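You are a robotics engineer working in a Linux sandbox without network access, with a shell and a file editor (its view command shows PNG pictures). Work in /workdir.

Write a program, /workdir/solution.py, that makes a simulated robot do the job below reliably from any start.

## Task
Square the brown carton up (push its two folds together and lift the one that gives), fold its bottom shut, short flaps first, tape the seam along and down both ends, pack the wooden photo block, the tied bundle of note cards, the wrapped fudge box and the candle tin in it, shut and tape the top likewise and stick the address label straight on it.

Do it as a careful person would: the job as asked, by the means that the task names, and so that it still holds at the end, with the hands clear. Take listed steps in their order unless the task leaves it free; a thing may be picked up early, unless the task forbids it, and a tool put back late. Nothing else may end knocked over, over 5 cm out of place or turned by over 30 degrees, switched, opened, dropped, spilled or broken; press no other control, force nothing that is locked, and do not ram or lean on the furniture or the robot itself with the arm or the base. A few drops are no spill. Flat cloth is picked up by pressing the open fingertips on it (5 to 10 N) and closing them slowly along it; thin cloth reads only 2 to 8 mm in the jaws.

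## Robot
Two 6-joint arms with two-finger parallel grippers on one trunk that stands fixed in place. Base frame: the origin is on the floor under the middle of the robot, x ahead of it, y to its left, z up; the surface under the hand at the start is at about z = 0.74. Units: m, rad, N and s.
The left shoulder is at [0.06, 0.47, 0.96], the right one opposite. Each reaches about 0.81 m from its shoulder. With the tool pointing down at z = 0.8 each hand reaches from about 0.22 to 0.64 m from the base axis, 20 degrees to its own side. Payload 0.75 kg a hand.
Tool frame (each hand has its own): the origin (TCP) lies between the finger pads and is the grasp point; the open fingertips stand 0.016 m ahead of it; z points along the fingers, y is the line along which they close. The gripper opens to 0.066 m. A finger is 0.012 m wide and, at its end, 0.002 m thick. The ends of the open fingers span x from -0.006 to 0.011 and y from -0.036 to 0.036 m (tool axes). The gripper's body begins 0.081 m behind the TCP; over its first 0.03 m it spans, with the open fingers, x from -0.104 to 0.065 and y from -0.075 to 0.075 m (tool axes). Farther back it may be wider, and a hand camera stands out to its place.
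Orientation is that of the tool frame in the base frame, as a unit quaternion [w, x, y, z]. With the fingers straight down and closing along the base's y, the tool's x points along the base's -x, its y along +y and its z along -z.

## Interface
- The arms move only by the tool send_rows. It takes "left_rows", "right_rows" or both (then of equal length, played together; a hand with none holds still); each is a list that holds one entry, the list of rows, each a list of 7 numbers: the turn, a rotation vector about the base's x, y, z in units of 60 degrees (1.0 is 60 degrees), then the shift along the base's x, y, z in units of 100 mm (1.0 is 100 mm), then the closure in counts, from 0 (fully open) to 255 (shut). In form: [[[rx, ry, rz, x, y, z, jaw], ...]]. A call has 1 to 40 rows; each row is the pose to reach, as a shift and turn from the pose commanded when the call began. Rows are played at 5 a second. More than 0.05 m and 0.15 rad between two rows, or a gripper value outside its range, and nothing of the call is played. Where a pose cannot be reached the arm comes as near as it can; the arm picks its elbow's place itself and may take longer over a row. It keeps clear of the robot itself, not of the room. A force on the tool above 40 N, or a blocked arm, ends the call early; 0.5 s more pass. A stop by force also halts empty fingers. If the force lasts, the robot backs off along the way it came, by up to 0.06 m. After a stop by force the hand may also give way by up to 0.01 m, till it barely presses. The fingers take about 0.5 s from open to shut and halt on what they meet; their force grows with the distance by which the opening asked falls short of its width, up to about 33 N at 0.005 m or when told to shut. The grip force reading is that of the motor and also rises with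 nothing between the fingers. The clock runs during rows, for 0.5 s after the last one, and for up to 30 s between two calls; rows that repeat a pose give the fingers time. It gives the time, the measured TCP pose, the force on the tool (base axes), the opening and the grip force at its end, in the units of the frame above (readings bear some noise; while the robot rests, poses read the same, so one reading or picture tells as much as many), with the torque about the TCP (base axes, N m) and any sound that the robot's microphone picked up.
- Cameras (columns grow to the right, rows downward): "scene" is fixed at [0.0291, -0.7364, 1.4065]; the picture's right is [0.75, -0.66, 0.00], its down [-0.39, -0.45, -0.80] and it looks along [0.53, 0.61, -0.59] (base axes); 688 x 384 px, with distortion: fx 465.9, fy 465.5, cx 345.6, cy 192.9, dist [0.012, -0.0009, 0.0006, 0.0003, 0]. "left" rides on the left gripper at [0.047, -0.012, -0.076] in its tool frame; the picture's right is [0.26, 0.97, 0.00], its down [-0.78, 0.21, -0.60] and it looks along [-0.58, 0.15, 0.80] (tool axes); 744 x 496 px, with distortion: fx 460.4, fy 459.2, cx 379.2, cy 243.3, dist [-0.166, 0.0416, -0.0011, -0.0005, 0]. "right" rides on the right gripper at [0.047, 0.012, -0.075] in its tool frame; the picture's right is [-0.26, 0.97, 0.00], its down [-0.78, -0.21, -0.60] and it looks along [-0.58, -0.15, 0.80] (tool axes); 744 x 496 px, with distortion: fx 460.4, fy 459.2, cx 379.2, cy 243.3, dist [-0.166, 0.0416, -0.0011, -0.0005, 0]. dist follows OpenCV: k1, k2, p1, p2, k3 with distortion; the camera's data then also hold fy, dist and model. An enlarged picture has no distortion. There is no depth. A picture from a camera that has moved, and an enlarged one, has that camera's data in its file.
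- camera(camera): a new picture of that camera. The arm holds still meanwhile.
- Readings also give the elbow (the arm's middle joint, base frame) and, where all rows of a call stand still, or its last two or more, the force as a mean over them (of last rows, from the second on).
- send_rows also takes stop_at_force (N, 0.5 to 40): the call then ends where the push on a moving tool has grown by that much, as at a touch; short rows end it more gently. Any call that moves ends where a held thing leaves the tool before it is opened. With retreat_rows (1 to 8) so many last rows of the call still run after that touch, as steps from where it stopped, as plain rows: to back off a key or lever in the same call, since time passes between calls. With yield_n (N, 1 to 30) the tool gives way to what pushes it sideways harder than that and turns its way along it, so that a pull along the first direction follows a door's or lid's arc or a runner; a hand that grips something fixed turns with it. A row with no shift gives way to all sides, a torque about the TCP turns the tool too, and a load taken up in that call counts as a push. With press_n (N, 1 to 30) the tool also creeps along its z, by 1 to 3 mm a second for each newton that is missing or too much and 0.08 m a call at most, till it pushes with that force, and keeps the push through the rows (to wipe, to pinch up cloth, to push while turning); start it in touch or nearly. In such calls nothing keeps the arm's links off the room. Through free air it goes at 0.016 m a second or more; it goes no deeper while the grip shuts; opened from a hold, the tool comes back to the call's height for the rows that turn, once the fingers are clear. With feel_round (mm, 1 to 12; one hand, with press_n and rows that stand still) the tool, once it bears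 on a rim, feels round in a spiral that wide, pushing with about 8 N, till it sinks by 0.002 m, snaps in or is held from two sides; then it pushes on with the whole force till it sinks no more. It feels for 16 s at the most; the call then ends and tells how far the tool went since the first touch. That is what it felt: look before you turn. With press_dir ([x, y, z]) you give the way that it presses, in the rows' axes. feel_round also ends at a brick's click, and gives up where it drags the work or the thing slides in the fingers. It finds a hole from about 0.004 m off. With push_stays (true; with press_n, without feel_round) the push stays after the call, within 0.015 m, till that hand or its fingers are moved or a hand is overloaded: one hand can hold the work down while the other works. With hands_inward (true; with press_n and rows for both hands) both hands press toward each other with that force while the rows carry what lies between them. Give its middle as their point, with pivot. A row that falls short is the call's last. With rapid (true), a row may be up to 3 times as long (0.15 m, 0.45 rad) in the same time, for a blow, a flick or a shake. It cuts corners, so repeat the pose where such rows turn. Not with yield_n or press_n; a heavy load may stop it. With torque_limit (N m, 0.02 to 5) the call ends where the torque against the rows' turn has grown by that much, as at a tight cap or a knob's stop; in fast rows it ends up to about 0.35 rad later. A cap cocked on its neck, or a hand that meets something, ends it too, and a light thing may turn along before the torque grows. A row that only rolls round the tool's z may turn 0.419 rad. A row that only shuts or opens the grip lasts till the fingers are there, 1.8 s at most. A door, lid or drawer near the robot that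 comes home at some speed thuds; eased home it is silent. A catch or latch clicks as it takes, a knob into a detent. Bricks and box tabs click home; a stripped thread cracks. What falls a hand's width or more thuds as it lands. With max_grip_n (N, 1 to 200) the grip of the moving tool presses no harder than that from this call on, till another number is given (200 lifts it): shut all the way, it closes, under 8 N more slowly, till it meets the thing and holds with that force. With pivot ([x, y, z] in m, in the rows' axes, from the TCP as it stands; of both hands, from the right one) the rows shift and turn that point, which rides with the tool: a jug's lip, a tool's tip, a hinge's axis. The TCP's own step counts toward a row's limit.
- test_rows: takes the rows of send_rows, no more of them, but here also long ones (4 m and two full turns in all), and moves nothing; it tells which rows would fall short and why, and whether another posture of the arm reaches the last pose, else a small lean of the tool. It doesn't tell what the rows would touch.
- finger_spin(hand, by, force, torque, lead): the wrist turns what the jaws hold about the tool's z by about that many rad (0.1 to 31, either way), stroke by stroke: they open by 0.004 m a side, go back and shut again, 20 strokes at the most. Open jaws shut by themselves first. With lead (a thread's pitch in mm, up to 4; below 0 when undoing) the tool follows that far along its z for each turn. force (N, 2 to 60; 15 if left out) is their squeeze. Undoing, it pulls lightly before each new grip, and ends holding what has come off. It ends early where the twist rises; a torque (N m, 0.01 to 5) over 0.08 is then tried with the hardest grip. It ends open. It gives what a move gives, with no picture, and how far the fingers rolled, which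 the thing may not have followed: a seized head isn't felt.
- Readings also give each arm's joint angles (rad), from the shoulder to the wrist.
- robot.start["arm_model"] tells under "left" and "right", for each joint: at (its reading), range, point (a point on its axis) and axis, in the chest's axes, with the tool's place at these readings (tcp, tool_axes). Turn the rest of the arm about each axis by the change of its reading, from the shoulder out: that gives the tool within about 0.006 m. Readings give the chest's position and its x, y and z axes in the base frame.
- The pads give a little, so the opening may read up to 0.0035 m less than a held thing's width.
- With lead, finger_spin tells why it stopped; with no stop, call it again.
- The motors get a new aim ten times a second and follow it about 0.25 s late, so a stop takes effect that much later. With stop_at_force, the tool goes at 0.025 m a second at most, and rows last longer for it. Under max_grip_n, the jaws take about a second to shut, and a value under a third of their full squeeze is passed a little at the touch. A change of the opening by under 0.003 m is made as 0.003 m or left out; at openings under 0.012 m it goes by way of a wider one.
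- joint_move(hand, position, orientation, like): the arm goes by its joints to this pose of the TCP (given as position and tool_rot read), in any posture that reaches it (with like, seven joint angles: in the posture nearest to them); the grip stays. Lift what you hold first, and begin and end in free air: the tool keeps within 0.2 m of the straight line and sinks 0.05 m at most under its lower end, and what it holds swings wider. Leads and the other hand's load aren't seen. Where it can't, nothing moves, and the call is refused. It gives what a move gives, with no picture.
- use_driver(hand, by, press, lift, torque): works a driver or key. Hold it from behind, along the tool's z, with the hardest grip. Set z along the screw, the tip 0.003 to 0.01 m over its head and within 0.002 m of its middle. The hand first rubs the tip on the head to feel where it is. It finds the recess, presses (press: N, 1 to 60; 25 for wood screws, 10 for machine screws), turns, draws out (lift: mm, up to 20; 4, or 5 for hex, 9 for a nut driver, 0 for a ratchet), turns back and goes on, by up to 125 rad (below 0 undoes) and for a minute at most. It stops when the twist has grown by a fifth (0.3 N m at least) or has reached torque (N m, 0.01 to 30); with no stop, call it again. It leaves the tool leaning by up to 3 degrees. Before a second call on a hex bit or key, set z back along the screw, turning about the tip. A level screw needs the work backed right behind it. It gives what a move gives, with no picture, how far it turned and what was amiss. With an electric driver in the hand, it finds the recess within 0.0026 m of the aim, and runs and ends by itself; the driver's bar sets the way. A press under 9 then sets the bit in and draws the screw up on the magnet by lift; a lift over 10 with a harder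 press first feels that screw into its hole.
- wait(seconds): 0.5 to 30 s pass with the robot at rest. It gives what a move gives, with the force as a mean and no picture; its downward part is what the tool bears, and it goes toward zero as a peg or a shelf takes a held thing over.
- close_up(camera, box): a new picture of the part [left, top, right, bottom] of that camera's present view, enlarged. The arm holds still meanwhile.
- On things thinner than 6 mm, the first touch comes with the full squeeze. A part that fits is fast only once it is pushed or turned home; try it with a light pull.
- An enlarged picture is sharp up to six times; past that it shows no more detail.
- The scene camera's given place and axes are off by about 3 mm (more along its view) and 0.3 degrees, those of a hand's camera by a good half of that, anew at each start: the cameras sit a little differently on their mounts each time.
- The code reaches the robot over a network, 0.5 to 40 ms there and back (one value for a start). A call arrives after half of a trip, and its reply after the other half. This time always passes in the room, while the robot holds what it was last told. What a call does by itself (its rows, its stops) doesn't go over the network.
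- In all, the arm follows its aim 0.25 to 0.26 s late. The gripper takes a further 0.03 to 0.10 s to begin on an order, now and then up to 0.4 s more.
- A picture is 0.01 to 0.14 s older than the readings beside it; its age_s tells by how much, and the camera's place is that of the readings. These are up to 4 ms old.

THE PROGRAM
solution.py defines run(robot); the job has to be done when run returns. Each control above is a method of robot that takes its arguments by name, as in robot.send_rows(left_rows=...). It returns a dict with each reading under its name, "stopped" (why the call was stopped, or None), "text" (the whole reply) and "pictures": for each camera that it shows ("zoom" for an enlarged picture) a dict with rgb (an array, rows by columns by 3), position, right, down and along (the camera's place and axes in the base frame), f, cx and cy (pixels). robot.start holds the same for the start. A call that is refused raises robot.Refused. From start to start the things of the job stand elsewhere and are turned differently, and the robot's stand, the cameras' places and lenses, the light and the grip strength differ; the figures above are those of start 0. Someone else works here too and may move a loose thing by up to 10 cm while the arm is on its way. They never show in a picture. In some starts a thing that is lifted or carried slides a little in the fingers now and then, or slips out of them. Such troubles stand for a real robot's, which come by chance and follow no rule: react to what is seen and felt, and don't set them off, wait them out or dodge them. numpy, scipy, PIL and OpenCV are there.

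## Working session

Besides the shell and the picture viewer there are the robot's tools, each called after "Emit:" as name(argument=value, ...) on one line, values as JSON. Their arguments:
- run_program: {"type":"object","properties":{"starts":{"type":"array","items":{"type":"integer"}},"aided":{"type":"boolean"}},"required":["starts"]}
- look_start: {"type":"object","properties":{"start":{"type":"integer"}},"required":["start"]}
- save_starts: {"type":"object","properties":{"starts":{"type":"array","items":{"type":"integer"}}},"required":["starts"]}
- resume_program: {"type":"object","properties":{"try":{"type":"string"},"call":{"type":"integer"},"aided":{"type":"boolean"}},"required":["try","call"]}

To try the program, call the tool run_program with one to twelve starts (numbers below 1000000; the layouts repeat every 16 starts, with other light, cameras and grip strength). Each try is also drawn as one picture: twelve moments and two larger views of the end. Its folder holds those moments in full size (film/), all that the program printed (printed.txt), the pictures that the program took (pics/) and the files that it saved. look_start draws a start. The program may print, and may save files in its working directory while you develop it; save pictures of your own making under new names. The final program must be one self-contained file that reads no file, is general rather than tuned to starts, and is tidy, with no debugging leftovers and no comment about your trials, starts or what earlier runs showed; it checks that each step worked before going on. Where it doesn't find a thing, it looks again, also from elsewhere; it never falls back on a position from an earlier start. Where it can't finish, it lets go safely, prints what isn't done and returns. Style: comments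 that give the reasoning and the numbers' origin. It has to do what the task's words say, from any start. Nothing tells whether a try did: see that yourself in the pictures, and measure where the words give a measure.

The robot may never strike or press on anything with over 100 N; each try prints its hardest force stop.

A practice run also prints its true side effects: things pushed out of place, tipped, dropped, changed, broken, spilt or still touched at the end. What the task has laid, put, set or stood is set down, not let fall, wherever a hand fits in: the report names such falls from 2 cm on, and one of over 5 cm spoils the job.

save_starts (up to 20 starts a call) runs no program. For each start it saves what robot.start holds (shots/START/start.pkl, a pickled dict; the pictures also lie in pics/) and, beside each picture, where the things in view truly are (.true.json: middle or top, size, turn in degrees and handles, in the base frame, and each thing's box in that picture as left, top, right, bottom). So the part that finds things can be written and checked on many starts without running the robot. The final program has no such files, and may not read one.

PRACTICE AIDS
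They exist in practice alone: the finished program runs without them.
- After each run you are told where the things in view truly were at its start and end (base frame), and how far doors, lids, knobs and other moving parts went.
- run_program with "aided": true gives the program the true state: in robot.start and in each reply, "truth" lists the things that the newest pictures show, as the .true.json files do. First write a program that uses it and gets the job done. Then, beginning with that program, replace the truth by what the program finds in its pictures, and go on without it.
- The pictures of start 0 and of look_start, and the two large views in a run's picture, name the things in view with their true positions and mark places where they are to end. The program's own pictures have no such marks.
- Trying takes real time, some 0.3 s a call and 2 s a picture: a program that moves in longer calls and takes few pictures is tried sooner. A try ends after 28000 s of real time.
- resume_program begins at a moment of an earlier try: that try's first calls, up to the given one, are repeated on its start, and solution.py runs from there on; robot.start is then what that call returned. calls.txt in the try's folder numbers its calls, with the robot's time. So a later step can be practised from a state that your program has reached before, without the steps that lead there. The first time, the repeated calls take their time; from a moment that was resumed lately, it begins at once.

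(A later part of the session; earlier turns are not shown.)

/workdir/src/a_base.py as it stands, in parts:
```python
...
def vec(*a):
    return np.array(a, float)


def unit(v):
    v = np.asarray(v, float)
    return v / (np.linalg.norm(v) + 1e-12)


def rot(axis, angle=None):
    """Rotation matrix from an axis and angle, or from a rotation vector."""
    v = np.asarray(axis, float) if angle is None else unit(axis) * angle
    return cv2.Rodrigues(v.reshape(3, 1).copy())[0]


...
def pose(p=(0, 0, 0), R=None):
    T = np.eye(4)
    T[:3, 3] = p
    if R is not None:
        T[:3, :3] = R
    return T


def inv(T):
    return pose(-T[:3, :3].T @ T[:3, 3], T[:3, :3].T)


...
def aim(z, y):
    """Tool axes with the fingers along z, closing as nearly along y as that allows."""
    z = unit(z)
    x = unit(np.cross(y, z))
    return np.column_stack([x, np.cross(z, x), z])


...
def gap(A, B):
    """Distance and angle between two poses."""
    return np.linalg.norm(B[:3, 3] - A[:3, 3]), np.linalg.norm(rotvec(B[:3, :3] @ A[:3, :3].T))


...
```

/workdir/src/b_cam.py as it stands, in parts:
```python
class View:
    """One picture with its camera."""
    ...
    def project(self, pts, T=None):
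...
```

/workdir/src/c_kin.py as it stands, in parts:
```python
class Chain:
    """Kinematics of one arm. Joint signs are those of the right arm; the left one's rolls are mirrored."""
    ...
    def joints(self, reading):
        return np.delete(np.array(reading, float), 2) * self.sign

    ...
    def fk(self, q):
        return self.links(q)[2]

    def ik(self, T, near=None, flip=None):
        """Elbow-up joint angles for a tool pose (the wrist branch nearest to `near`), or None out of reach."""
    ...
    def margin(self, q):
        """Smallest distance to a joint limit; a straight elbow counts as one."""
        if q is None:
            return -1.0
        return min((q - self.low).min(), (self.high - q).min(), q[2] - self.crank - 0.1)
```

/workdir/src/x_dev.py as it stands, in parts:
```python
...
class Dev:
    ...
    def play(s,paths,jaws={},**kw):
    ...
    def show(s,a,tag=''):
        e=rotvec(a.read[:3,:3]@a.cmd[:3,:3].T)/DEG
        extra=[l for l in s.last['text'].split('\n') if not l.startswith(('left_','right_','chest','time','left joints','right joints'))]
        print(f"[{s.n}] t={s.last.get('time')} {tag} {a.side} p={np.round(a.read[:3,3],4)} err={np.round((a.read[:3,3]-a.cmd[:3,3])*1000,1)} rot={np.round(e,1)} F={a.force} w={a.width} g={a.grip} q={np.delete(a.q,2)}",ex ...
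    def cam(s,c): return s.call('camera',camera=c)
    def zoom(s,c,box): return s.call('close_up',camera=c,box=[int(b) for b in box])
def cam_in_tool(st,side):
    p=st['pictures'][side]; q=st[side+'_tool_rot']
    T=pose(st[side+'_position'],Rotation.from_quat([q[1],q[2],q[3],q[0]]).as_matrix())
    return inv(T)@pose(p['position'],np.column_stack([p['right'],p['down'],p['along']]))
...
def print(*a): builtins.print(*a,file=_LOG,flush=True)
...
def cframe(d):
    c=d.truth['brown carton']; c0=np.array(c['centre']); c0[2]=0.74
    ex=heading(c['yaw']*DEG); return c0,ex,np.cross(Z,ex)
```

View /workdir/v/m.png

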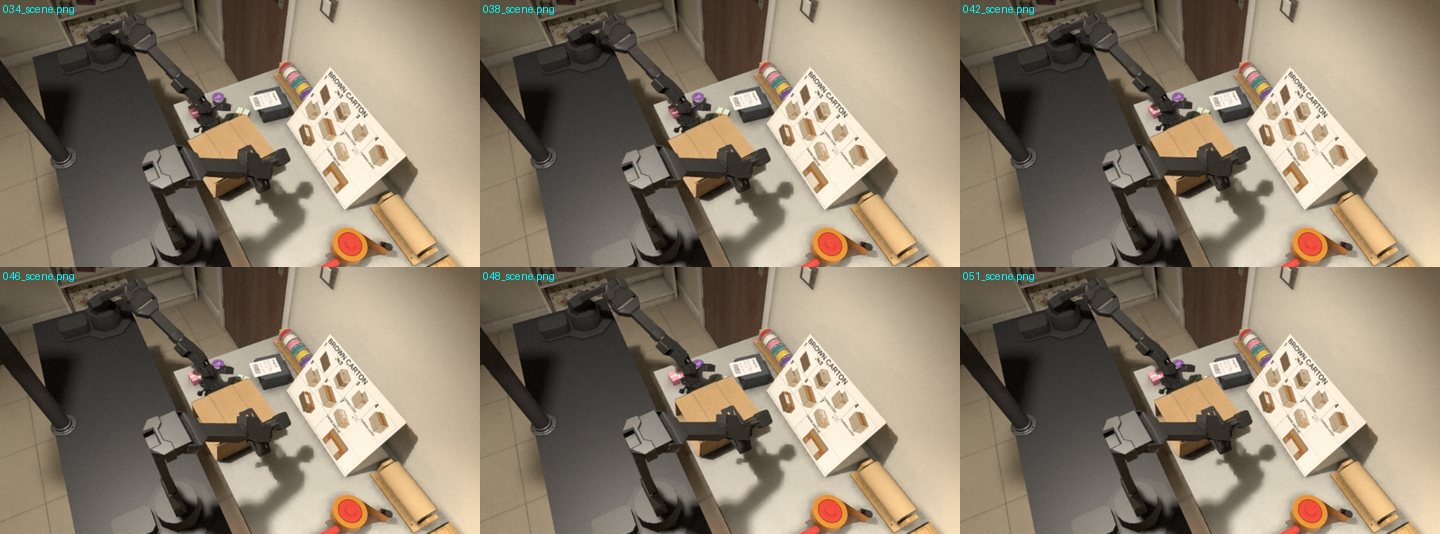

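```bash
cd /workdir; ls; ls src runs shots; cat build.sh; wc -l src/*.py; cat src/a_base.py src/b_cam.py src/c_kin.py
```

```text
build.sh
dv.py
e1.py
e2.py
g.py
last.sh
mont.py
orth.py
pics
runs
shots
solution.py
src
start0
stiff.py
v
runs:
002_start0
003_start0
004_start0
005_start7
006_start7
007_start7
008_start7
009_start7
010_start7
011_start9
012_start14
013_start3
014_start3

shots:
0
1
10
11
12
13
14
15
2
3
4
5
6
7
8
9

src:
a_base.py
b_cam.py
c_kin.py
x_dev.py
#!/bin/bash
cd /workdir; cat src/a_base.py src/b_cam.py src/c_kin.py src/x_dev.py $1 > solution.py
   79 src/a_base.py
   34 src/b_cam.py
   57 src/c_kin.py
  124 src/x_dev.py
  294 total
import math
import numpy as np
import cv2
from scipy.optimize import least_squares
from scipy.spatial.transform import Rotation

X, Y, Z = np.eye(3)
DEG = math.pi / 180
SIDES = ("left", "right")


def vec(*a):
    return np.array(a, float)


def unit(v):
    v = np.asarray(v, float)
    return v / (np.linalg.norm(v) + 1e-12)


def rot(axis, angle=None):
    """Rotation matrix from an axis and angle, or from a rotation vector."""
    v = np.asarray(axis, float) if angle is None else unit(axis) * angle
    return cv2.Rodrigues(v.reshape(3, 1).copy())[0]


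def rotvec(R):
    return Rotation.from_matrix(R).as_rotvec()


def pose(p=(0, 0, 0), R=None):
    T = np.eye(4)
    T[:3, 3] = p
    if R is not None:
        T[:3, :3] = R
    return T


def inv(T):
    return pose(-T[:3, :3].T @ T[:3, 3], T[:3, :3].T)


def apply(T, p):
    return np.asarray(p, float) @ T[:3, :3].T + T[:3, 3]


def shifted(T, d):
    return pose(T[:3, 3] + d, T[:3, :3])


def turned(T, axis, angle, about):
    """The pose T after a turn about a line through the point `about`."""
    R = rot(axis, angle)
    return pose(about + R @ (T[:3, 3] - about), R @ T[:3, :3])


def aim(z, y):
    """Tool axes with the fingers along z, closing as nearly along y as that allows."""
    z = unit(z)
    x = unit(np.cross(y, z))
    return np.column_stack([x, np.cross(z, x), z])


def blend(A, B, s):
    R = rot(rotvec(B[:3, :3] @ A[:3, :3].T) * s) @ A[:3, :3]
    return pose(A[:3, 3] + s * (B[:3, 3] - A[:3, 3]), R)


def gap(A, B):
    """Distance and angle between two poses."""
    return np.linalg.norm(B[:3, 3] - A[:3, 3]), np.linalg.norm(rotvec(B[:3, :3] @ A[:3, :3].T))


def wrap(a, period=2 * math.pi):
    return (a + period / 2) % period - period / 2


def heading(a):
    return vec(math.cos(a), math.sin(a), 0)


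class View:
    """One picture with its camera."""

    def __init__(self, pic):
        self.rgb = np.ascontiguousarray(pic["rgb"])
        self.h, self.w = self.rgb.shape[:2]
        axes = np.column_stack([pic["right"], pic["down"], pic["along"]])
        u, _, vt = np.linalg.svd(axes)
        self.T = pose(pic["position"], u @ vt)
        self.K = np.array([[pic["f"], 0, pic["cx"]], [0, pic.get("fy", pic["f"]), pic["cy"]], [0, 0, 1.0]])
        self.dist = np.array(pic.get("dist", np.zeros(5)), float)

    def project(self, pts, T=None):
        T = self.T if T is None else T
        c = (np.asarray(pts, float) - T[:3, 3]) @ T[:3, :3]
        depth = np.maximum(c[..., 2], 1e-3)
        x, y = c[..., 0] / depth, c[..., 1] / depth
        r2 = np.minimum(x * x + y * y, 2.0)
        k1, k2, p1, p2, k3 = self.dist
        s = 1 + r2 * (k1 + r2 * (k2 + r2 * k3))
        xd = x * s + 2 * p1 * x * y + p2 * (r2 + 2 * x * x)
        yd = y * s + p1 * (r2 + 2 * y * y) + 2 * p2 * x * y
        return np.stack([self.K[0, 0] * xd + self.K[0, 2], self.K[1, 1] * yd + self.K[1, 2]], -1)

    def rays(self, uv):
        n = cv2.undistortPointsIter(np.asarray(uv, float).reshape(-1, 1, 2), self.K, self.dist, None, None,
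                                    (cv2.TERM_CRITERIA_COUNT, 20, 0)).reshape(-1, 2)
        return np.c_[n, np.ones(len(n))] @ self.T[:3, :3].T

    def on_level(self, uv, z):
        d = self.rays(uv)
        return self.T[:3, 3] + d * ((z - self.T[2, 3]) / np.minimum(d[:, 2], -1e-3))[:, None]


class Chain:
    """Kinematics of one arm. Joint signs are those of the right arm; the left one's rolls are mirrored."""

    def __init__(self, model, chest, side):
        pts = np.array(model["point"], float)
        self.shoulder = pts[1] + chest
        self.sign = vec(1, 1, 1, 1, 1, 1) if side == "right" else vec(-1, 1, 1, -1, 1, -1)
        self.upper = np.linalg.norm(pts[3] - pts[1])
        self.fore = np.linalg.norm(pts[5] - pts[3])
        self.hand = np.linalg.norm(np.array(model["tcp"]) - pts[5])
        self.crank = math.acos((pts[3] - pts[1])[2] / self.upper) - model["at"][1]
        limits = np.delete(np.array(model["range"], float), 2, 0)
        self.low, self.high = limits[:, 0], limits[:, 1]

    def joints(self, reading):
        return np.delete(np.array(reading, float), 2) * self.sign

    def links(self, q):
        """Elbow, wrist, the tool's pose and the six joint axes."""
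        R1 = rot(Z, q[0])
        elbow = self.shoulder + R1 @ rot(Y, q[1] + self.crank) @ Z * self.upper
        R3 = R1 @ rot(Y, q[1] + q[2])
        wrist = elbow + R3[:, 2] * self.fore
        R4 = R3 @ rot(Z, q[3])
        R6 = R4 @ rot(Y, q[4]) @ rot(Z, q[5])
        axes = np.array([Z, R1[:, 1], R1[:, 1], R3[:, 2], R4[:, 1], R6[:, 2]])
        return elbow, wrist, pose(wrist + R6[:, 2] * self.hand, R6), axes

    def fk(self, q):
        return self.links(q)[2]

    def ik(self, T, near=None, flip=None):
        """Elbow-up joint angles for a tool pose (the wrist branch nearest to `near`), or None out of reach."""
        d = T[:3, 3] - T[:3, 2] * self.hand - self.shoulder
        q1, r, far = math.atan2(d[1], d[0]), math.hypot(d[0], d[1]), np.linalg.norm(d)
        c = (far ** 2 - self.upper ** 2 - self.fore ** 2) / (2 * self.upper * self.fore)
        if abs(c) > 1:
            return None
        bend = math.acos(c)
        q2 = math.atan2(r, d[2]) - math.atan2(self.fore * math.sin(bend), self.upper + self.fore * c) - self.crank
        q3 = bend + self.crank
        W = (rot(Z, q1) @ rot(Y, q2 + q3)).T @ T[:3, :3]
        q5 = math.acos(np.clip(W[2, 2], -1, 1))
        q4, q6 = math.atan2(W[1, 2], W[0, 2]), math.atan2(W[2, 1], -W[2, 0])
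        both = [vec(q1, q2, q3, q4, q5, q6), vec(q1, q2, q3, wrap(q4 + math.pi), -q5, wrap(q6 + math.pi))]
        if flip is not None:
            return both[flip]
        near = vec(0, 0, 0, 0, 1, q6) if near is None else near
        return min(both, key=lambda q: np.abs(q - near)[3:].sum())

    def margin(self, q):
        """Smallest distance to a joint limit; a straight elbow counts as one."""
        if q is None:
            return -1.0
        return min((q - self.low).min(), (self.high - q).min(), q[2] - self.crank - 0.1)
```

```bash
cd /workdir; cat src/x_dev.py; cat dv.py mont.py last.sh; ls *.py
```

```text
import pickle
class Arm0:
    def __init__(s, side, st):
        s.side=side; s.update(st); s.cmd=s.read.copy(); s.jaw=0
    def update(s,r):
        k=s.side
        if k+'_position' not in r: return
        q=r[k+'_tool_rot']
        s.read=pose(r[k+'_position'],Rotation.from_quat([q[1],q[2],q[3],q[0]]).as_matrix())
        s.force=np.array(r[k+'_contact_force']); s.width=r[k+'_gripper_width']; s.q=np.array(r[k+'_joint angles']); s.grip=r[k+'_grip_force']
        s.torque=np.array(r[k+'_ft_torque'])
class Dev:
    def __init__(s,robot):
        s.robot=robot; s.L=Arm0('left',robot.start); s.R=Arm0('right',robot.start); s.last=robot.start; s.log=[]; s.n=0
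        s.truth={}; s.note(robot.start,'start')
    def note(s,r,what):
        s.last=r; s.L.update(r); s.R.update(r)
        for t in r.get('truth',[]) or []: s.truth[t['name']]=t
        s.log.append((s.n,what,{k:(v if k!='pictures' else {c:{a:b for a,b in p.items() if a!='rgb'} for c,p in v.items()}) for k,v in r.items()},s.L.cmd.copy(),s.R.cmd.copy()))
    def call(s,name,**kw):
        r=getattr(s.robot,name)(**kw); s.n+=1; s.note(r,(name,kw)); return r
    def save(s):
        pickle.dump(s.log,open('log.pkl','wb'))
    def play(s,paths,jaws={},**kw):
        # paths: {arm:[poses]}
        n=max(len(p) for p in paths.values())
        for i0 in range(0,n,40):
            args={}
            for a,p in paths.items():
                rows=[]
                for i in range(i0,min(n,i0+40)):
                    T=p[min(i,len(p)-1)]
                    j=jaws.get(a,a.jaw)
                    rows.append([float(v) for v in np.r_[rotvec(T[:3,:3]@a.cmd[:3,:3].T)/(60*DEG),(T[:3,3]-a.cmd[:3,3])*10,j]])
                args[a.side+'_rows']=[rows]; a.cmd=T.copy(); a.jaw=j
            r=s.call('send_rows',**args,**kw)
            if r['stopped']:
                print('  stopped:',r['stopped'])
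                for a in paths: a.cmd=a.read.copy()
                break
        return r
    def line(s,A,B,v=0.03,w=0.12):
        d,a=gap(A,B); n=max(1,math.ceil(d/v),math.ceil(a/w))
        return [blend(A,B,(i+1)/n) for i in range(n)]
    def go(s,a,*Ts,v=0.03,w=0.12,jaw=None,**kw):
        p=[];A=a.cmd
        for T in Ts: p+=s.line(A,T,v,w); A=T
        return s.play({a:p},{} if jaw is None else {a:jaw},**kw)
    def go2(s,TL,TR,v=0.03,w=0.12,**kw):
        n=max(len(s.line(s.L.cmd,TL,v,w)),len(s.line(s.R.cmd,TR,v,w)))
        return s.play({s.L:[blend(s.L.cmd,TL,(i+1)/n) for i in range(n)],s.R:[blend(s.R.cmd,TR,(i+1)/n) for i in range(n)]},**kw)
    def grip(s,a,j,**kw):
        return s.play({a:[a.cmd]},{a:j},**kw)
    def show(s,a,tag=''):
        e=rotvec(a.read[:3,:3]@a.cmd[:3,:3].T)/DEG
        extra=[l for l in s.last['text'].split('\n') if not l.startswith(('left_','right_','chest','time','left joints','right joints'))]
        print(f"[{s.n}] t={s.last.get('time')} {tag} {a.side} p={np.round(a.read[:3,3],4)} err={np.round((a.read[:3,3]-a.cmd[:3,3])*1000,1)} rot={np.round(e,1)} F={a.force} w={a.width} g={a.grip} q={np.delete(a.q,2)}",extra or '')
    def cam(s,c): return s.call('camera',camera=c)
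    def zoom(s,c,box): return s.call('close_up',camera=c,box=[int(b) for b in box])
def cam_in_tool(st,side):
    p=st['pictures'][side]; q=st[side+'_tool_rot']
    T=pose(st[side+'_position'],Rotation.from_quat([q[1],q[2],q[3],q[0]]).as_matrix())
    return inv(T)@pose(p['position'],np.column_stack([p['right'],p['down'],p['along']]))
np.set_printoptions(suppress=True,precision=4,linewidth=200)
def angles(d):
    return {k[13:]:v['now'] for k,v in d.truth.items() if 'now' in v}
def cstate(d,tag=''):
    now={t['name']:t for t in d.last.get('truth',[])}
    c=now.get('brown carton')
    print('   ',tag,c and (c['centre'],c['yaw'],c['tilt']),{k[13:].replace(' flap','').replace('bottom','b').replace('top','t'):v['now'] for k,v in now.items() if 'now' in v})

import builtins
_LOG=open('out.txt','w')
def print(*a): builtins.print(*a,file=_LOG,flush=True)
def tipT(p,Rm): return pose(p-Rm[:,2]*0.016,Rm)
def tip(T): return T[:3,3]+T[:3,2]*0.016
def touch(d,arms,dirn=-Z,step=0.004,most=12):
    todo=list(arms)
    for k in range(most):
        before={a:a.read[:3,3].copy() for a in todo}
        d.play({a:[shifted(a.cmd,dirn*step)] for a in todo})
        for a in list(todo):
            m=(a.read[:3,3]-before[a])@dirn
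            print('touch',a.side,round(m*1000,1),np.round(tip(a.read),4),a.force)
            if m<0.4*step and k>0: todo.remove(a)
        if not todo: break
def resume(robot,run,call):
    log=pickle.load(open(f'/workdir/runs/{run}/log.pkl','rb'))
    d=Dev.__new__(Dev); d.robot=robot; d.truth={}; d.log=[]
    d.L=Arm0('left',log[0][2]); d.R=Arm0('right',log[0][2])
    for n,w,r,cl,cr in log:
        if n>call: break
        d.n=n; d.L.cmd=cl; d.R.cmd=cr; d.note(r,w)
        if w[0]=='send_rows':
            for a in (d.L,d.R):
                if a.side+'_rows' in w[1]: a.jaw=w[1][a.side+'_rows'][0][-1][6]
    return d
def settle(d,goals,tol=0.001,n=4):
    for k in range(n):
        P={}
        for a,G in goals.items():
            e=G[:3,3]-a.read[:3,3]; w=rotvec(G[:3,:3]@a.read[:3,:3].T)
            if np.linalg.norm(e)>tol: P[a]=[pose(a.cmd[:3,3]+np.clip(e,-.02,.02)*0.9,rot(w*0.7)@a.cmd[:3,:3])]
        if not P: break
        d.play(P)
def touch(d,arms,dirn=-Z,step=0.003,most=14):
    todo=list(arms); f0={a:a.force@-dirn for a in arms}
    for k in range(most):
        before={a:a.read[:3,3].copy() for a in todo}
        d.play({a:[shifted(a.cmd,dirn*step)] for a in todo})
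        for a in list(todo):
            m=(a.read[:3,3]-before[a])@dirn; f=a.force@-dirn-f0[a]
            if (m<0.4*step and k>0 and f>2) or f>5:
                todo.remove(a); print('touch',a.side,round(m*1000,1),np.round(tip(a.read),4),a.force)
        if not todo: break
def run(robot):
    d=resume(robot,*RESUME) if RESUME else Dev(robot)
    try: main(d,d.L,d.R)
    finally: d.save()
RESUME=None
def cframe(d):
    c=d.truth['brown carton']; c0=np.array(c['centre']); c0[2]=0.74
    ex=heading(c['yaw']*DEG); return c0,ex,np.cross(Z,ex)
import json,pickle,glob,os
from PIL import Image
exec(open('/workdir/src/a_base.py').read()); exec(open('/workdir/src/b_cam.py').read())
np.set_printoptions(suppress=True,precision=4,linewidth=200)
def load(path):
    j=json.load(open(path.replace('.png','.json'))); j['rgb']=np.array(Image.open(path).convert('RGB')); return View(j)
def ortho(v,z,x0,x1,y0,y1,res=0.0005):
    xs=np.arange(x1,x0,-res); ys=np.arange(y1,y0,-res)
    P=np.stack(np.broadcast_arrays(xs[:,None],ys[None,:],z),-1)
    uv=v.project(P).astype(np.float32)
    return cv2.remap(v.rgb,uv[...,0],uv[...,1],cv2.INTER_CUBIC)
def save(a,f='v/m.png'): Image.fromarray(a).save(f)
exec(open('/workdir/src/c_kin.py').read())
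ST0=pickle.load(open('/workdir/shots/0/start.pkl','rb'))
CH={s:Chain(ST0['arm_model'][s],vec(0,0,0.96),s) for s in SIDES}
def readpose(r,k):
    q=r[k+'_tool_rot']; return pose(r[k+'_position'],Rotation.from_quat([q[1],q[2],q[3],q[0]]).as_matrix())
import sys,os
if os.path.exists("v/m.png") and __name__=="__main__": os.remove("v/m.png")
from PIL import Image, ImageDraw
def mont(files,out,cols=2,w=None,labels=True):
    ims=[Image.open(f).convert('RGB') for f in files]
    if w: ims=[i.resize((w,int(i.height*w/i.width)),Image.LANCZOS) for i in ims]
    W=max(i.width for i in ims);H=max(i.height for i in ims)
    M=Image.new('RGB',(W*cols,H*((len(ims)+cols-1)//cols)))
    d=ImageDraw.Draw(M)
    for k,i in enumerate(ims):
        M.paste(i,((k%cols)*W,(k//cols)*H))
        if labels: d.text(((k%cols)*W+3,(k//cols)*H+3),'/'.join(files[k].split('/')[-1:]),fill=(0,255,255))
    M.save(out)
if __name__=='__main__':
    cols=int(sys.argv[1]); w=int(sys.argv[2]) or None
    mont(sys.argv[3:],'v/m.png',cols,w)
#!/bin/bash
ls -d /workdir/runs/*_* | sort -V | tail -${1:-1}
dv.py
e1.py
e2.py
g.py
mont.py
orth.py
solution.py
stiff.py
```

```bash
cd /workdir; cat e2.py; cat runs/014_start3/out.txt | cut -c1-260 | tail -40; ls runs/014_start3 runs/014_start3/*/; cat shots/3/pics/*scene.true.json | head -100
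```

```text
RESUME=('013_start3',26)
def main(d,L,R):
    c0,ex,ey=cframe(d)
    hinge=c0+0.1*ex+Z*0.003; RR=R.cmd[:3,:3]
    p=tip(R.read)-hinge; print(p@ex,p@Z,p@ey); off=(tip(R.cmd)-hinge)@ey
    def at(a,rad): return tipT(hinge+off*ey+rad*(ex*math.cos(a*DEG)+Z*math.sin(a*DEG)),RR)
    for a1,back in [(50,20),(90,20),(105,25),(120,30),(135,30)]:
        a0=math.degrees(math.atan2((tip(R.cmd)-hinge)@Z,(tip(R.cmd)-hinge)@ex))
        d.go(R,*[at(a,0.128) for a in np.arange(a0+4,a1+2,4)]); d.show(R); d.cam('scene'); cstate(d,a1)
        if a1==50: continue
        d.go(R,*[at(a,0.128) for a in np.arange(a1-4,a1-back-2,-4)]); d.cam('scene'); cstate(d,-back)
    d.call('wait',seconds=10); d.cam('scene'); cstate(d)
0.1358182289514382 0.04389477859457691 5.695173534393069e-05
[27] t=21.3  right p=[ 0.3516 -0.4303  0.8572] err=[  6.7 -15.5   5.1] rot=[-0.5 -1.5 -2.7] F=[  3.1 -11.9   4.9] w=0.0 g=25.8 q=[-0.246  0.15   2.272  0.7    1.016 -0.764] 
    50 ([0.335, -0.222, 0.742], -85.0, 0) {'left wall': 45.1, 'left b': 0.0, 'back wall': 134.9, 'left t': 0.0, 'right b': -0.0, 'right t': -0.0, 'back b': 0.0, 'front b': 0.0, 'back t': 0.0}
[29] t=24.0  right p=[ 0.3475 -0.3521  0.8977] err=[  9.7 -18.5  13.6] rot=[ 0.4 -1.7 -2.9] F=[ -6.7 -20.8  26.7] w=0.0 g=25.9 q=[ 0.009  0.009  2.286  0.761  0.993 -0.517] 
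    90 ([0.336, -0.223, 0.743], -84.0, 1) {'left wall': 83.1, 'right wall': 83.1, 'left b': 0.0, 'left t': 0.0, 'back wall': 96.9, 'right b': -0.0, 'right t': -0.0, 'back b': 0.0, 'front b': 0.0, 'back t': 0.0}
    -20 ([0.337, -0.223, 0.742], -84.0, 0) {'left wall': 71.6, 'right wall': 71.6, 'left b': 0.0, 'left t': 0.0, 'back wall': 108.5, 'right b': -0.0, 'right t': -0.0, 'back b': 0.0, 'front b': 0.1, 'back t': 0.0}
  stopped: stopped in row 7 (right hand): the force on the tool passed its limit at 47 N (the readings are from after the stop); the commanded pose is now the measured one
[33] t=27.5  right p=[ 0.3483 -0.3512  0.8989] err=[0. 0. 0.] rot=[0. 0. 0.] F=[-1.6 -1.7  1.7] w=0.0 g=26.1 q=[ 0.014  0.003  2.288  0.761  0.984 -0.496] ['stops so far: 1, the hardest at 47 N', 'stopped in row 7 (right hand): the force on the tool passed its
    105 ([0.338, -0.223, 0.742], -84.0, 0) {'left wall': 82.9, 'right wall': 82.9, 'left b': 0.0, 'left t': 0.0, 'back wall': 97.1, 'right b': -0.0, 'right t': -0.0, 'back b': 0.0, 'front b': 0.1, 'back t': 0.0}
  stopped: stopped in row 3 (right hand): the force on the tool passed its limit at 55 N (the readings are from after the stop); the commanded pose is now the measured one
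    -25 ([0.343, -0.222, 0.742], -85.0, 0) {'left wall': 83.3, 'right wall': 83.3, 'left b': 0.0, 'left t': 0.0, 'back wall': 96.7, 'right b': -0.0, 'right t': -0.0, 'back b': 0.0, 'front b': 0.1, 'back t': 0.0}
  stopped: stopped in row 5 (right hand): the force on the tool passed its limit at 53 N (the readings are from after the stop); the commanded pose is now the measured one
[37] t=30.0  right p=[ 0.3527 -0.3463  0.8987] err=[0. 0. 0.] rot=[0. 0. 0.] F=[-1.2 -0.9  1. ] w=0.0 g=25.0 q=[ 0.031  0.009  2.279  0.771  0.967 -0.487] ['stops so far: 3, the hardest at 55 N', 'stopped in row 5 (right hand): the force on the tool passed its
    120 ([0.346, -0.218, 0.742], -86.0, 0) {'left wall': 82.5, 'right wall': 82.5, 'left b': 0.0, 'left t': 0.0, 'back wall': 97.5, 'right b': -0.0, 'front b': 0.2, 'back b': 0.0, 'back t': 0.0, 'front t': 0.4}
  stopped: stopped in row 3 (right hand): the force on the tool passed its limit at 46 N (the readings are from after the stop); the commanded pose is now the measured one
    -30 ([0.352, -0.216, 0.742], -86.0, 0) {'left wall': 83.4, 'right wall': 83.4, 'left b': 0.0, 'left t': 0.0, 'back wall': 96.6, 'right b': -0.0, 'back b': 0.0, 'front b': 0.2, 'back t': 0.0, 'front t': 0.4}
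  stopped: stopped in row 5 (right hand): the force on the tool passed its limit at 50 N (the readings are from after the stop); the commanded pose is now the measured one
[41] t=32.7  right p=[ 0.3577 -0.3411  0.8991] err=[0. 0. 0.] rot=[0. 0. 0.] F=[-0.6 -1.3  3.9] w=0.0 g=26.3 q=[ 0.045  0.014  2.274  0.791  0.942 -0.482] ['stops so far: 5, the hardest at 55 N', 'stopped in row 5 (right hand): the force on the tool passed its
    135 ([0.353, -0.216, 0.742], -87.0, 0) {'left wall': 83.7, 'right wall': 83.7, 'left b': 0.0, 'left t': 0.0, 'back wall': 96.3, 'right b': -0.0, 'back b': 0.0, 'front b': 0.3, 'back t': 0.0, 'front t': 0.4}
  stopped: stopped in row 4 (right hand): the force on the tool passed its limit at 58 N (the readings are from after the stop); the commanded pose is now the measured one
    -30 ([0.366, -0.205, 0.742], -87.0, 0) {'left wall': 81.5, 'right wall': 81.5, 'left b': 0.0, 'left t': 0.0, 'back wall': 98.5, 'right b': -0.0, 'front b': 0.5, 'back b': 0.0, 'back t': 0.0}
     ([0.365, -0.205, 0.742], -87.0, 0) {'left wall': 81.5, 'right wall': 81.5, 'left b': 0.0, 'left t': 0.0, 'back wall': 98.5, 'right b': -0.0, 'front b': 0.5, 'back b': 0.0, 'back t': 0.0}
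runs/014_start3:
calls.txt
film
film.png
log.pkl
out.txt
pics
printed.txt
solution.py

runs/014_start3/film/:
00_0s.png
01_6s.png
02_17s.png
03_19s.png
04_24s.png
05_26s.png
06_29s.png
07_30s.png
08_33s.png
09_34s.png
10_44s.png
11_44s.png

runs/014_start3/pics/:
030_scene.json
030_scene.png
032_scene.json
032_scene.png
034_scene.json
034_scene.png
036_scene.json
036_scene.png
038_scene.json
038_scene.png
040_scene.json
040_scene.png
042_scene.json
042_scene.png
044_scene.json
044_scene.png
046_scene.json
046_scene.png
048_scene.json
048_scene.png
051_scene.json
051_scene.png
{"time_s": 0.0, "things": [{"name": "brown carton", "centre": [0.33, -0.244, 0.742], "size": [0.2, 0.096, 0.004], "yaw": -85.0, "tilt": 0, "foot_top_z": [0.74, 0.743]}, {"name": "wooden photo block", "centre": [0.36, -0.028, 0.752], "size": [0.054, 0.076, 0.024], "yaw": -15.0, "tilt": 0, "foot_top_z": [0.74, 0.764], "box": [296, 164, 318, 190]}, {"name": "brown carton inside", "top": [0.288, -0.248, 0.813], "size": [0.188, 0.128], "yaw": -85.0}, {"name": "tied bundle of note cards", "centre": [0.475, -0.039, 0.75], "size": [0.052, 0.074, 0.02], "yaw": -48.0, "tilt": 0, "foot_top_z": [0.74, 0.76], "box": [332, 153, 349, 172]}, {"name": "wrapped fudge box", "centre": [0.324, 0.067, 0.757], "size": [0.05, 0.068, 0.034], "yaw": 96.0, "tilt": 0, "foot_top_z": [0.74, 0.774], "box": [269, 144, 298, 171]}, {"name": "candle tin", "centre": [0.424, 0.082, 0.757], "size": [0.052, 0.052, 0.035], "yaw": 16.0, "tilt": 0, "foot_top_z": [0.74, 0.775], "box": [304, 133, 321, 153]}, {"name": "address label", "centre": [0.578, -0.054, 0.815], "size": [0.076, 0.114, 0.0], "yaw": -99.0, "tilt": 0, "foot_top_z": [0.814, 0.816], "box": [357, 130, 397, 145]}, {"name": "brown carton back top flap", "centre": [0.425, -0.377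, 0.751], "handles": [[0.452, -0.374, 0.751]], "moves": "turns", "axis": [-0.08, 1.0, 0.0], "pivot": [0.39, -0.38, 0.751], "now": 0.0, "shut_open": [90.0, 0.0], "box": [354, 232, 418, 304]}, {"name": "brown carton back wall", "centre": [0.342, -0.384, 0.751], "moves": "turns", "axis": [-1.0, -0.08, 0.0], "pivot": [0.35, -0.483, 0.749], "now": 178.0, "shut_open": [90.0, 0.0], "box": [321, 244, 396, 325]}, {"name": "brown carton front top flap", "centre": [0.413, -0.237, 0.742], "handles": [[0.441, -0.235, 0.742]], "moves": "turns", "axis": [0.08, -1.0, 0.0], "pivot": [0.378, -0.24, 0.742], "now": 0.0, "shut_open": [90.0, 0.0], "box": [349, 198, 375, 244]}, {"name": "brown carton back bottom flap", "centre": [0.258, -0.391, 0.751], "handles": [[0.234, -0.425, 0.751]], "moves": "turns", "axis": [0.08, -1.0, 0.0], "pivot": [0.294, -0.388, 0.751], "now": 0.0, "shut_open": [90.0, 0.0], "box": [296, 261, 360, 339]}, {"name": "brown carton left top flap", "centre": [0.407, -0.208, 0.748], "handles": [[0.434, -0.205, 0.748]], "moves": "turns", "axis": [-0.08, 1.0, -0.03], "pivot": [0.371, -0.211, 0.748], "now": 0.0, "shut_open": [90.0, 0.0], "box": [326, 198, 374, 244]}, {"name": "brown carton left wall", "centre": [0.327, -0.214, 0.748], "moves": "turns", "axis": [-1.0, -0.08, 0.0], "pivot": [0.333, -0.284, 0.749], "now": 2.0, "shut_open": [90.0, 0.0], "box": [305, 208, 351, 259]}, {"name": "carton leaflet", "centre": [0.722, -0.365, 0.873], "size": [0.42, 0.193, 0.265], "yaw": -91.0, "tilt": 0, "foot_top_z": [0.74, 1.005], "box": [419, 96, 583, 302]}, {"name": "brown carton front bottom flap", "centre": [0.246, -0.251, 0.742], "handles": [[0.216, -0.222, 0.742]], "moves": "turns", "axis": [-0.08, 1.0, 0.0], "pivot": [0.282, -0.248, 0.742], "now": 0.0, "shut_open": [90.0, 0.0],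 "box": [283, 251, 321, 293]}, {"name": "brown carton left bottom flap", "centre": [0.248, -0.221, 0.748], "handles": [[0.222, -0.246, 0.749]], "moves": "turns", "axis": [0.08, -1.0, 0.03], "pivot": [0.283, -0.218, 0.748], "now": 0.0, "shut_open": [90.0, 0.0], "box": [285, 228, 321, 271]}]}
```

View /workdir/start0/pics/000_scene.png

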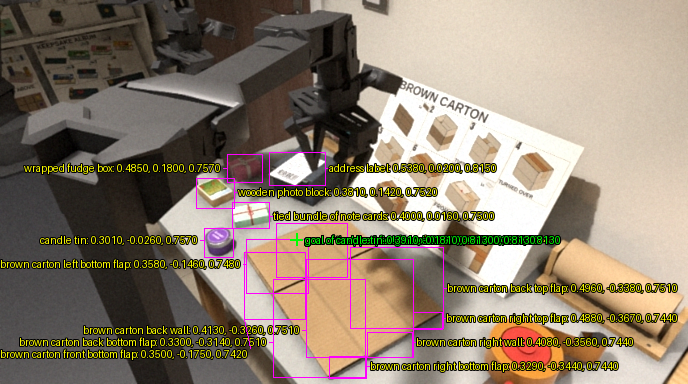

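```bash
cd /workdir; cat > e3.py <<'EOF'
def main(d,L,R):
    st=d.robot.start; rng=np.random.default_rng(1)
    lf=d.truth.get('carton leaflet'); c0,ex,ey=cframe(d)
    lc=np.array(lf['centre'])
    print(lf, c0)
    for a in (L,R):
        a.ch=Chain(st['arm_model'][a.side],vec(0,0,0.96),a.side); a.C=cam_in_tool(st,a.side)
    def goq(a,q):
        q0=a.ch.ik(a.cmd,a.ch.joints(a.q))
        n=1
        while True:
            P=[a.ch.fk(q0+(q-q0)*(i+1)/n) for i in range(n)]
            g=[gap(A,B) for A,B in zip([a.cmd]+P,P)]
            if max(x[0] for x in g)<0.04 and max(x[1] for x in g)<0.13: break
            n+=1
        if min(T[2,3] for T in P)<0.86: return False
        d.play({a:P}); return True
    park={L:pose((0.25,0.40,1.05),aim(-Z,Y)),R:pose((0.25,-0.62,1.05),aim(-Z,Y))}
    for a,o in ((L,R),(R,L)):
        goq(o,o.ch.ik(park[o],o.ch.joints(o.q)))
        k=0
        while k<30:
            tgt=lc*0.5+c0*0.5+rng.uniform(-1,1,3)*vec(0.08,0.1,0.03)
            p=vec(rng.uniform(0.2,0.5),rng.uniform(-0.3,0.25) if a is L else rng.uniform(-0.6,0.0),rng.uniform(0.98,1.25))
            al=unit(tgt-p); right=unit(np.cross(al,Z)); Rc=np.column_stack([right,np.cross(al,right),al])
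            Rc=Rc@rot(Z,rng.uniform(-1.5,1.5))
            T=pose(p,Rc)@inv(a.C)
            q=a.ch.ik(T,a.ch.joints(a.q))
            if a.ch.margin(q)<0.15 or T[2,3]<0.9 or T[0,3]>0.55 or abs(q[4])<0.3 or T[0,3]<0.22: continue
            if not goq(a,q): continue
            d.cam(a.side); d.show(a); k+=1
    goq(R,R.ch.ik(park[R],R.ch.joints(R.q)))
    r=d.cam('scene'); v=View(r['pictures']['scene'])
    for P in (lc,c0):
        u=v.project(P)
        for dx in (-55,55):
            b=np.array([u[0]+dx-86,u[1]-48*1.0,u[0]+dx+86,u[1]+48])
            b[[0,2]]+=max(0,-b[0])-max(0,b[2]-v.w); b[[1,3]]+=max(0,-b[1])-max(0,b[3]-v.h)
            d.zoom('scene',b)
EOF
./build.sh e3.py
```

```text
(no output)
```

Emit:
run_program(starts=[0], aided=true)

```text
start 0: the program crashed; ended at 0 s after 0 calls; force stops 0; side effects: none; picture: runs/015_start0/film.png
truly, at the start (base frame, m): brown carton middle [0.433, -0.187, 0.742], turned -98.0 degrees; wooden photo block middle [0.381, 0.142, 0.752], turned -179.0 degrees; brown carton inside top [0.391, -0.181, 0.813], turned -98.0 degrees; tied bundle of note cards middle [0.4, 0.016, 0.75], turned -112.0 degrees; wrapped fudge box middle [0.485, 0.18, 0.757], turned 86.0 degrees; candle tin middle [0.301, -0.026, 0.757], turned -81.0 degrees; address label middle [0.538, 0.02, 0.815], turned -74.0 degrees; brown carton back wall middle [0.413, -0.326, 0.751], turned to 178.0 degrees (shut 90.0, open 0.0); brown carton back bottom flap middle [0.33, -0.314, 0.751], turned to 0.0 degrees (shut 90.0, open 0.0); brown carton right wall middle [0.408, -0.356, 0.744], turned to 2.0 degrees (shut 90.0, open 0.0); brown carton right bottom flap middle [0.329, -0.344, 0.744], turned to -0.0 degrees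 (shut 90.0, open 0.0); brown carton back top flap middle [0.496, -0.338, 0.751], turned to 0.0 degrees (shut 90.0, open 0.0); brown carton right top flap middle [0.488, -0.367, 0.744], turned to -0.0 degrees (shut 90.0, open 0.0); brown carton front bottom flap middle [0.35, -0.175, 0.742], turned to 0.0 degrees (shut 90.0, open 0.0); brown carton left wall middle [0.437, -0.157, 0.748], turned to 2.0 degrees (shut 90.0, open 0.0); brown carton left bottom flap middle [0.358, -0.146, 0.748], turned to 0.0 degrees (shut 90.0, open 0.0)
truly, at the end (base frame, m): brown carton middle [0.433, -0.187, 0.742], turned -98.0 degrees; wooden photo block middle [0.381, 0.142, 0.752], turned -179.0 degrees; brown carton inside top [0.391, -0.181, 0.813], turned -98.0 degrees; tied bundle of note cards middle [0.4, 0.016, 0.75], turned -112.0 degrees; wrapped fudge box middle [0.485, 0.18, 0.757], turned 86.0 degrees; candle tin middle [0.301, -0.026, 0.757], turned -81.0 degrees; address label middle [0.538, 0.02, 0.815], turned -74.0 degrees; brown carton back wall middle [0.413, -0.326, 0.751], turned to 178.0 degrees (shut 90.0, open 0.0); brown carton back bottom flap middle [0.33, -0.314, 0.751], turned to 0.0 degrees (shut 90.0, open 0.0); brown carton right wall middle [0.408, -0.356, 0.744], turned to 2.0 degrees (shut 90.0, open 0.0); brown carton right bottom flap middle [0.329, -0.344, 0.744], turned to -0.0 degrees (shut 90.0, open 0.0); brown carton back top flap middle [0.496, -0.338, 0.751], turned to 0.0 degrees (shut 90.0, open 0.0); brown carton right top flap middle [0.488, -0.367, 0.744], turned to -0.0 degrees (shut 90.0, open 0.0); brown carton front bottom flap middle [0.35, -0.175, 0.742], turned to 0.0 degrees (shut 90.0, open 0.0); brown carton left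 wall middle [0.437, -0.157, 0.748], turned to 2.0 degrees (shut 90.0, open 0.0); brown carton left bottom flap middle [0.358, -0.146, 0.748], turned to 0.0 degrees (shut 90.0, open 0.0)
truly, parts that move: brown carton back wall turns from 90 (shut) to 0 (open) degrees: 178 at the start, 178 to 178 on the way, 178 at the end; brown carton back bottom flap turns from 90 (shut) to 0 (open) degrees: 0 at the start, 0 to 0 on the way, 0 at the end; brown carton right wall turns from 90 (shut) to 0 (open) degrees: 2 at the start, 2 to 2 on the way, 2 at the end; brown carton right bottom flap turns from 90 (shut) to 0 (open) degrees: -0 at the start, -0 to -0 on the way, -0 at the end; brown carton back top flap turns from 90 (shut) to 0 (open) degrees: 0 at the start, 0 to 0 on the way, 0 at the end; brown carton right top flap turns from 90 (shut) to 0 (open) degrees: -0 at the start, -0 to -0 on the way, -0 at the end; brown carton front bottom flap turns from 90 (shut) to 0 (open) degrees: 0 at the start, 0 to 0 on the way, 0 at the end; brown carton left wall turns from 90 (shut) to 0 (open) degrees: 2 at the start, 2 to 2 on the way, 2 at the end
Traceback (most recent call last):
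  File "solution.py", line 289, in run
    try: main(d,d.L,d.R)
         ~~~~^^^^^^^^^^^
  File "solution.py", line 298, in main
    lc=np.array(lf['centre'])
                ~~^^^^^^^^^^
TypeError: 'NoneType' object is not subscriptable
```

```bash
cd /workdir; sed -i "s/lc=np.array(lf\['centre'\])/lc=np.array(lf['centre']) if lf else vec(0.72,c0[1]-0.08,0.87)/" e3.py; ./build.sh e3.py
```

```text
(no output)
```

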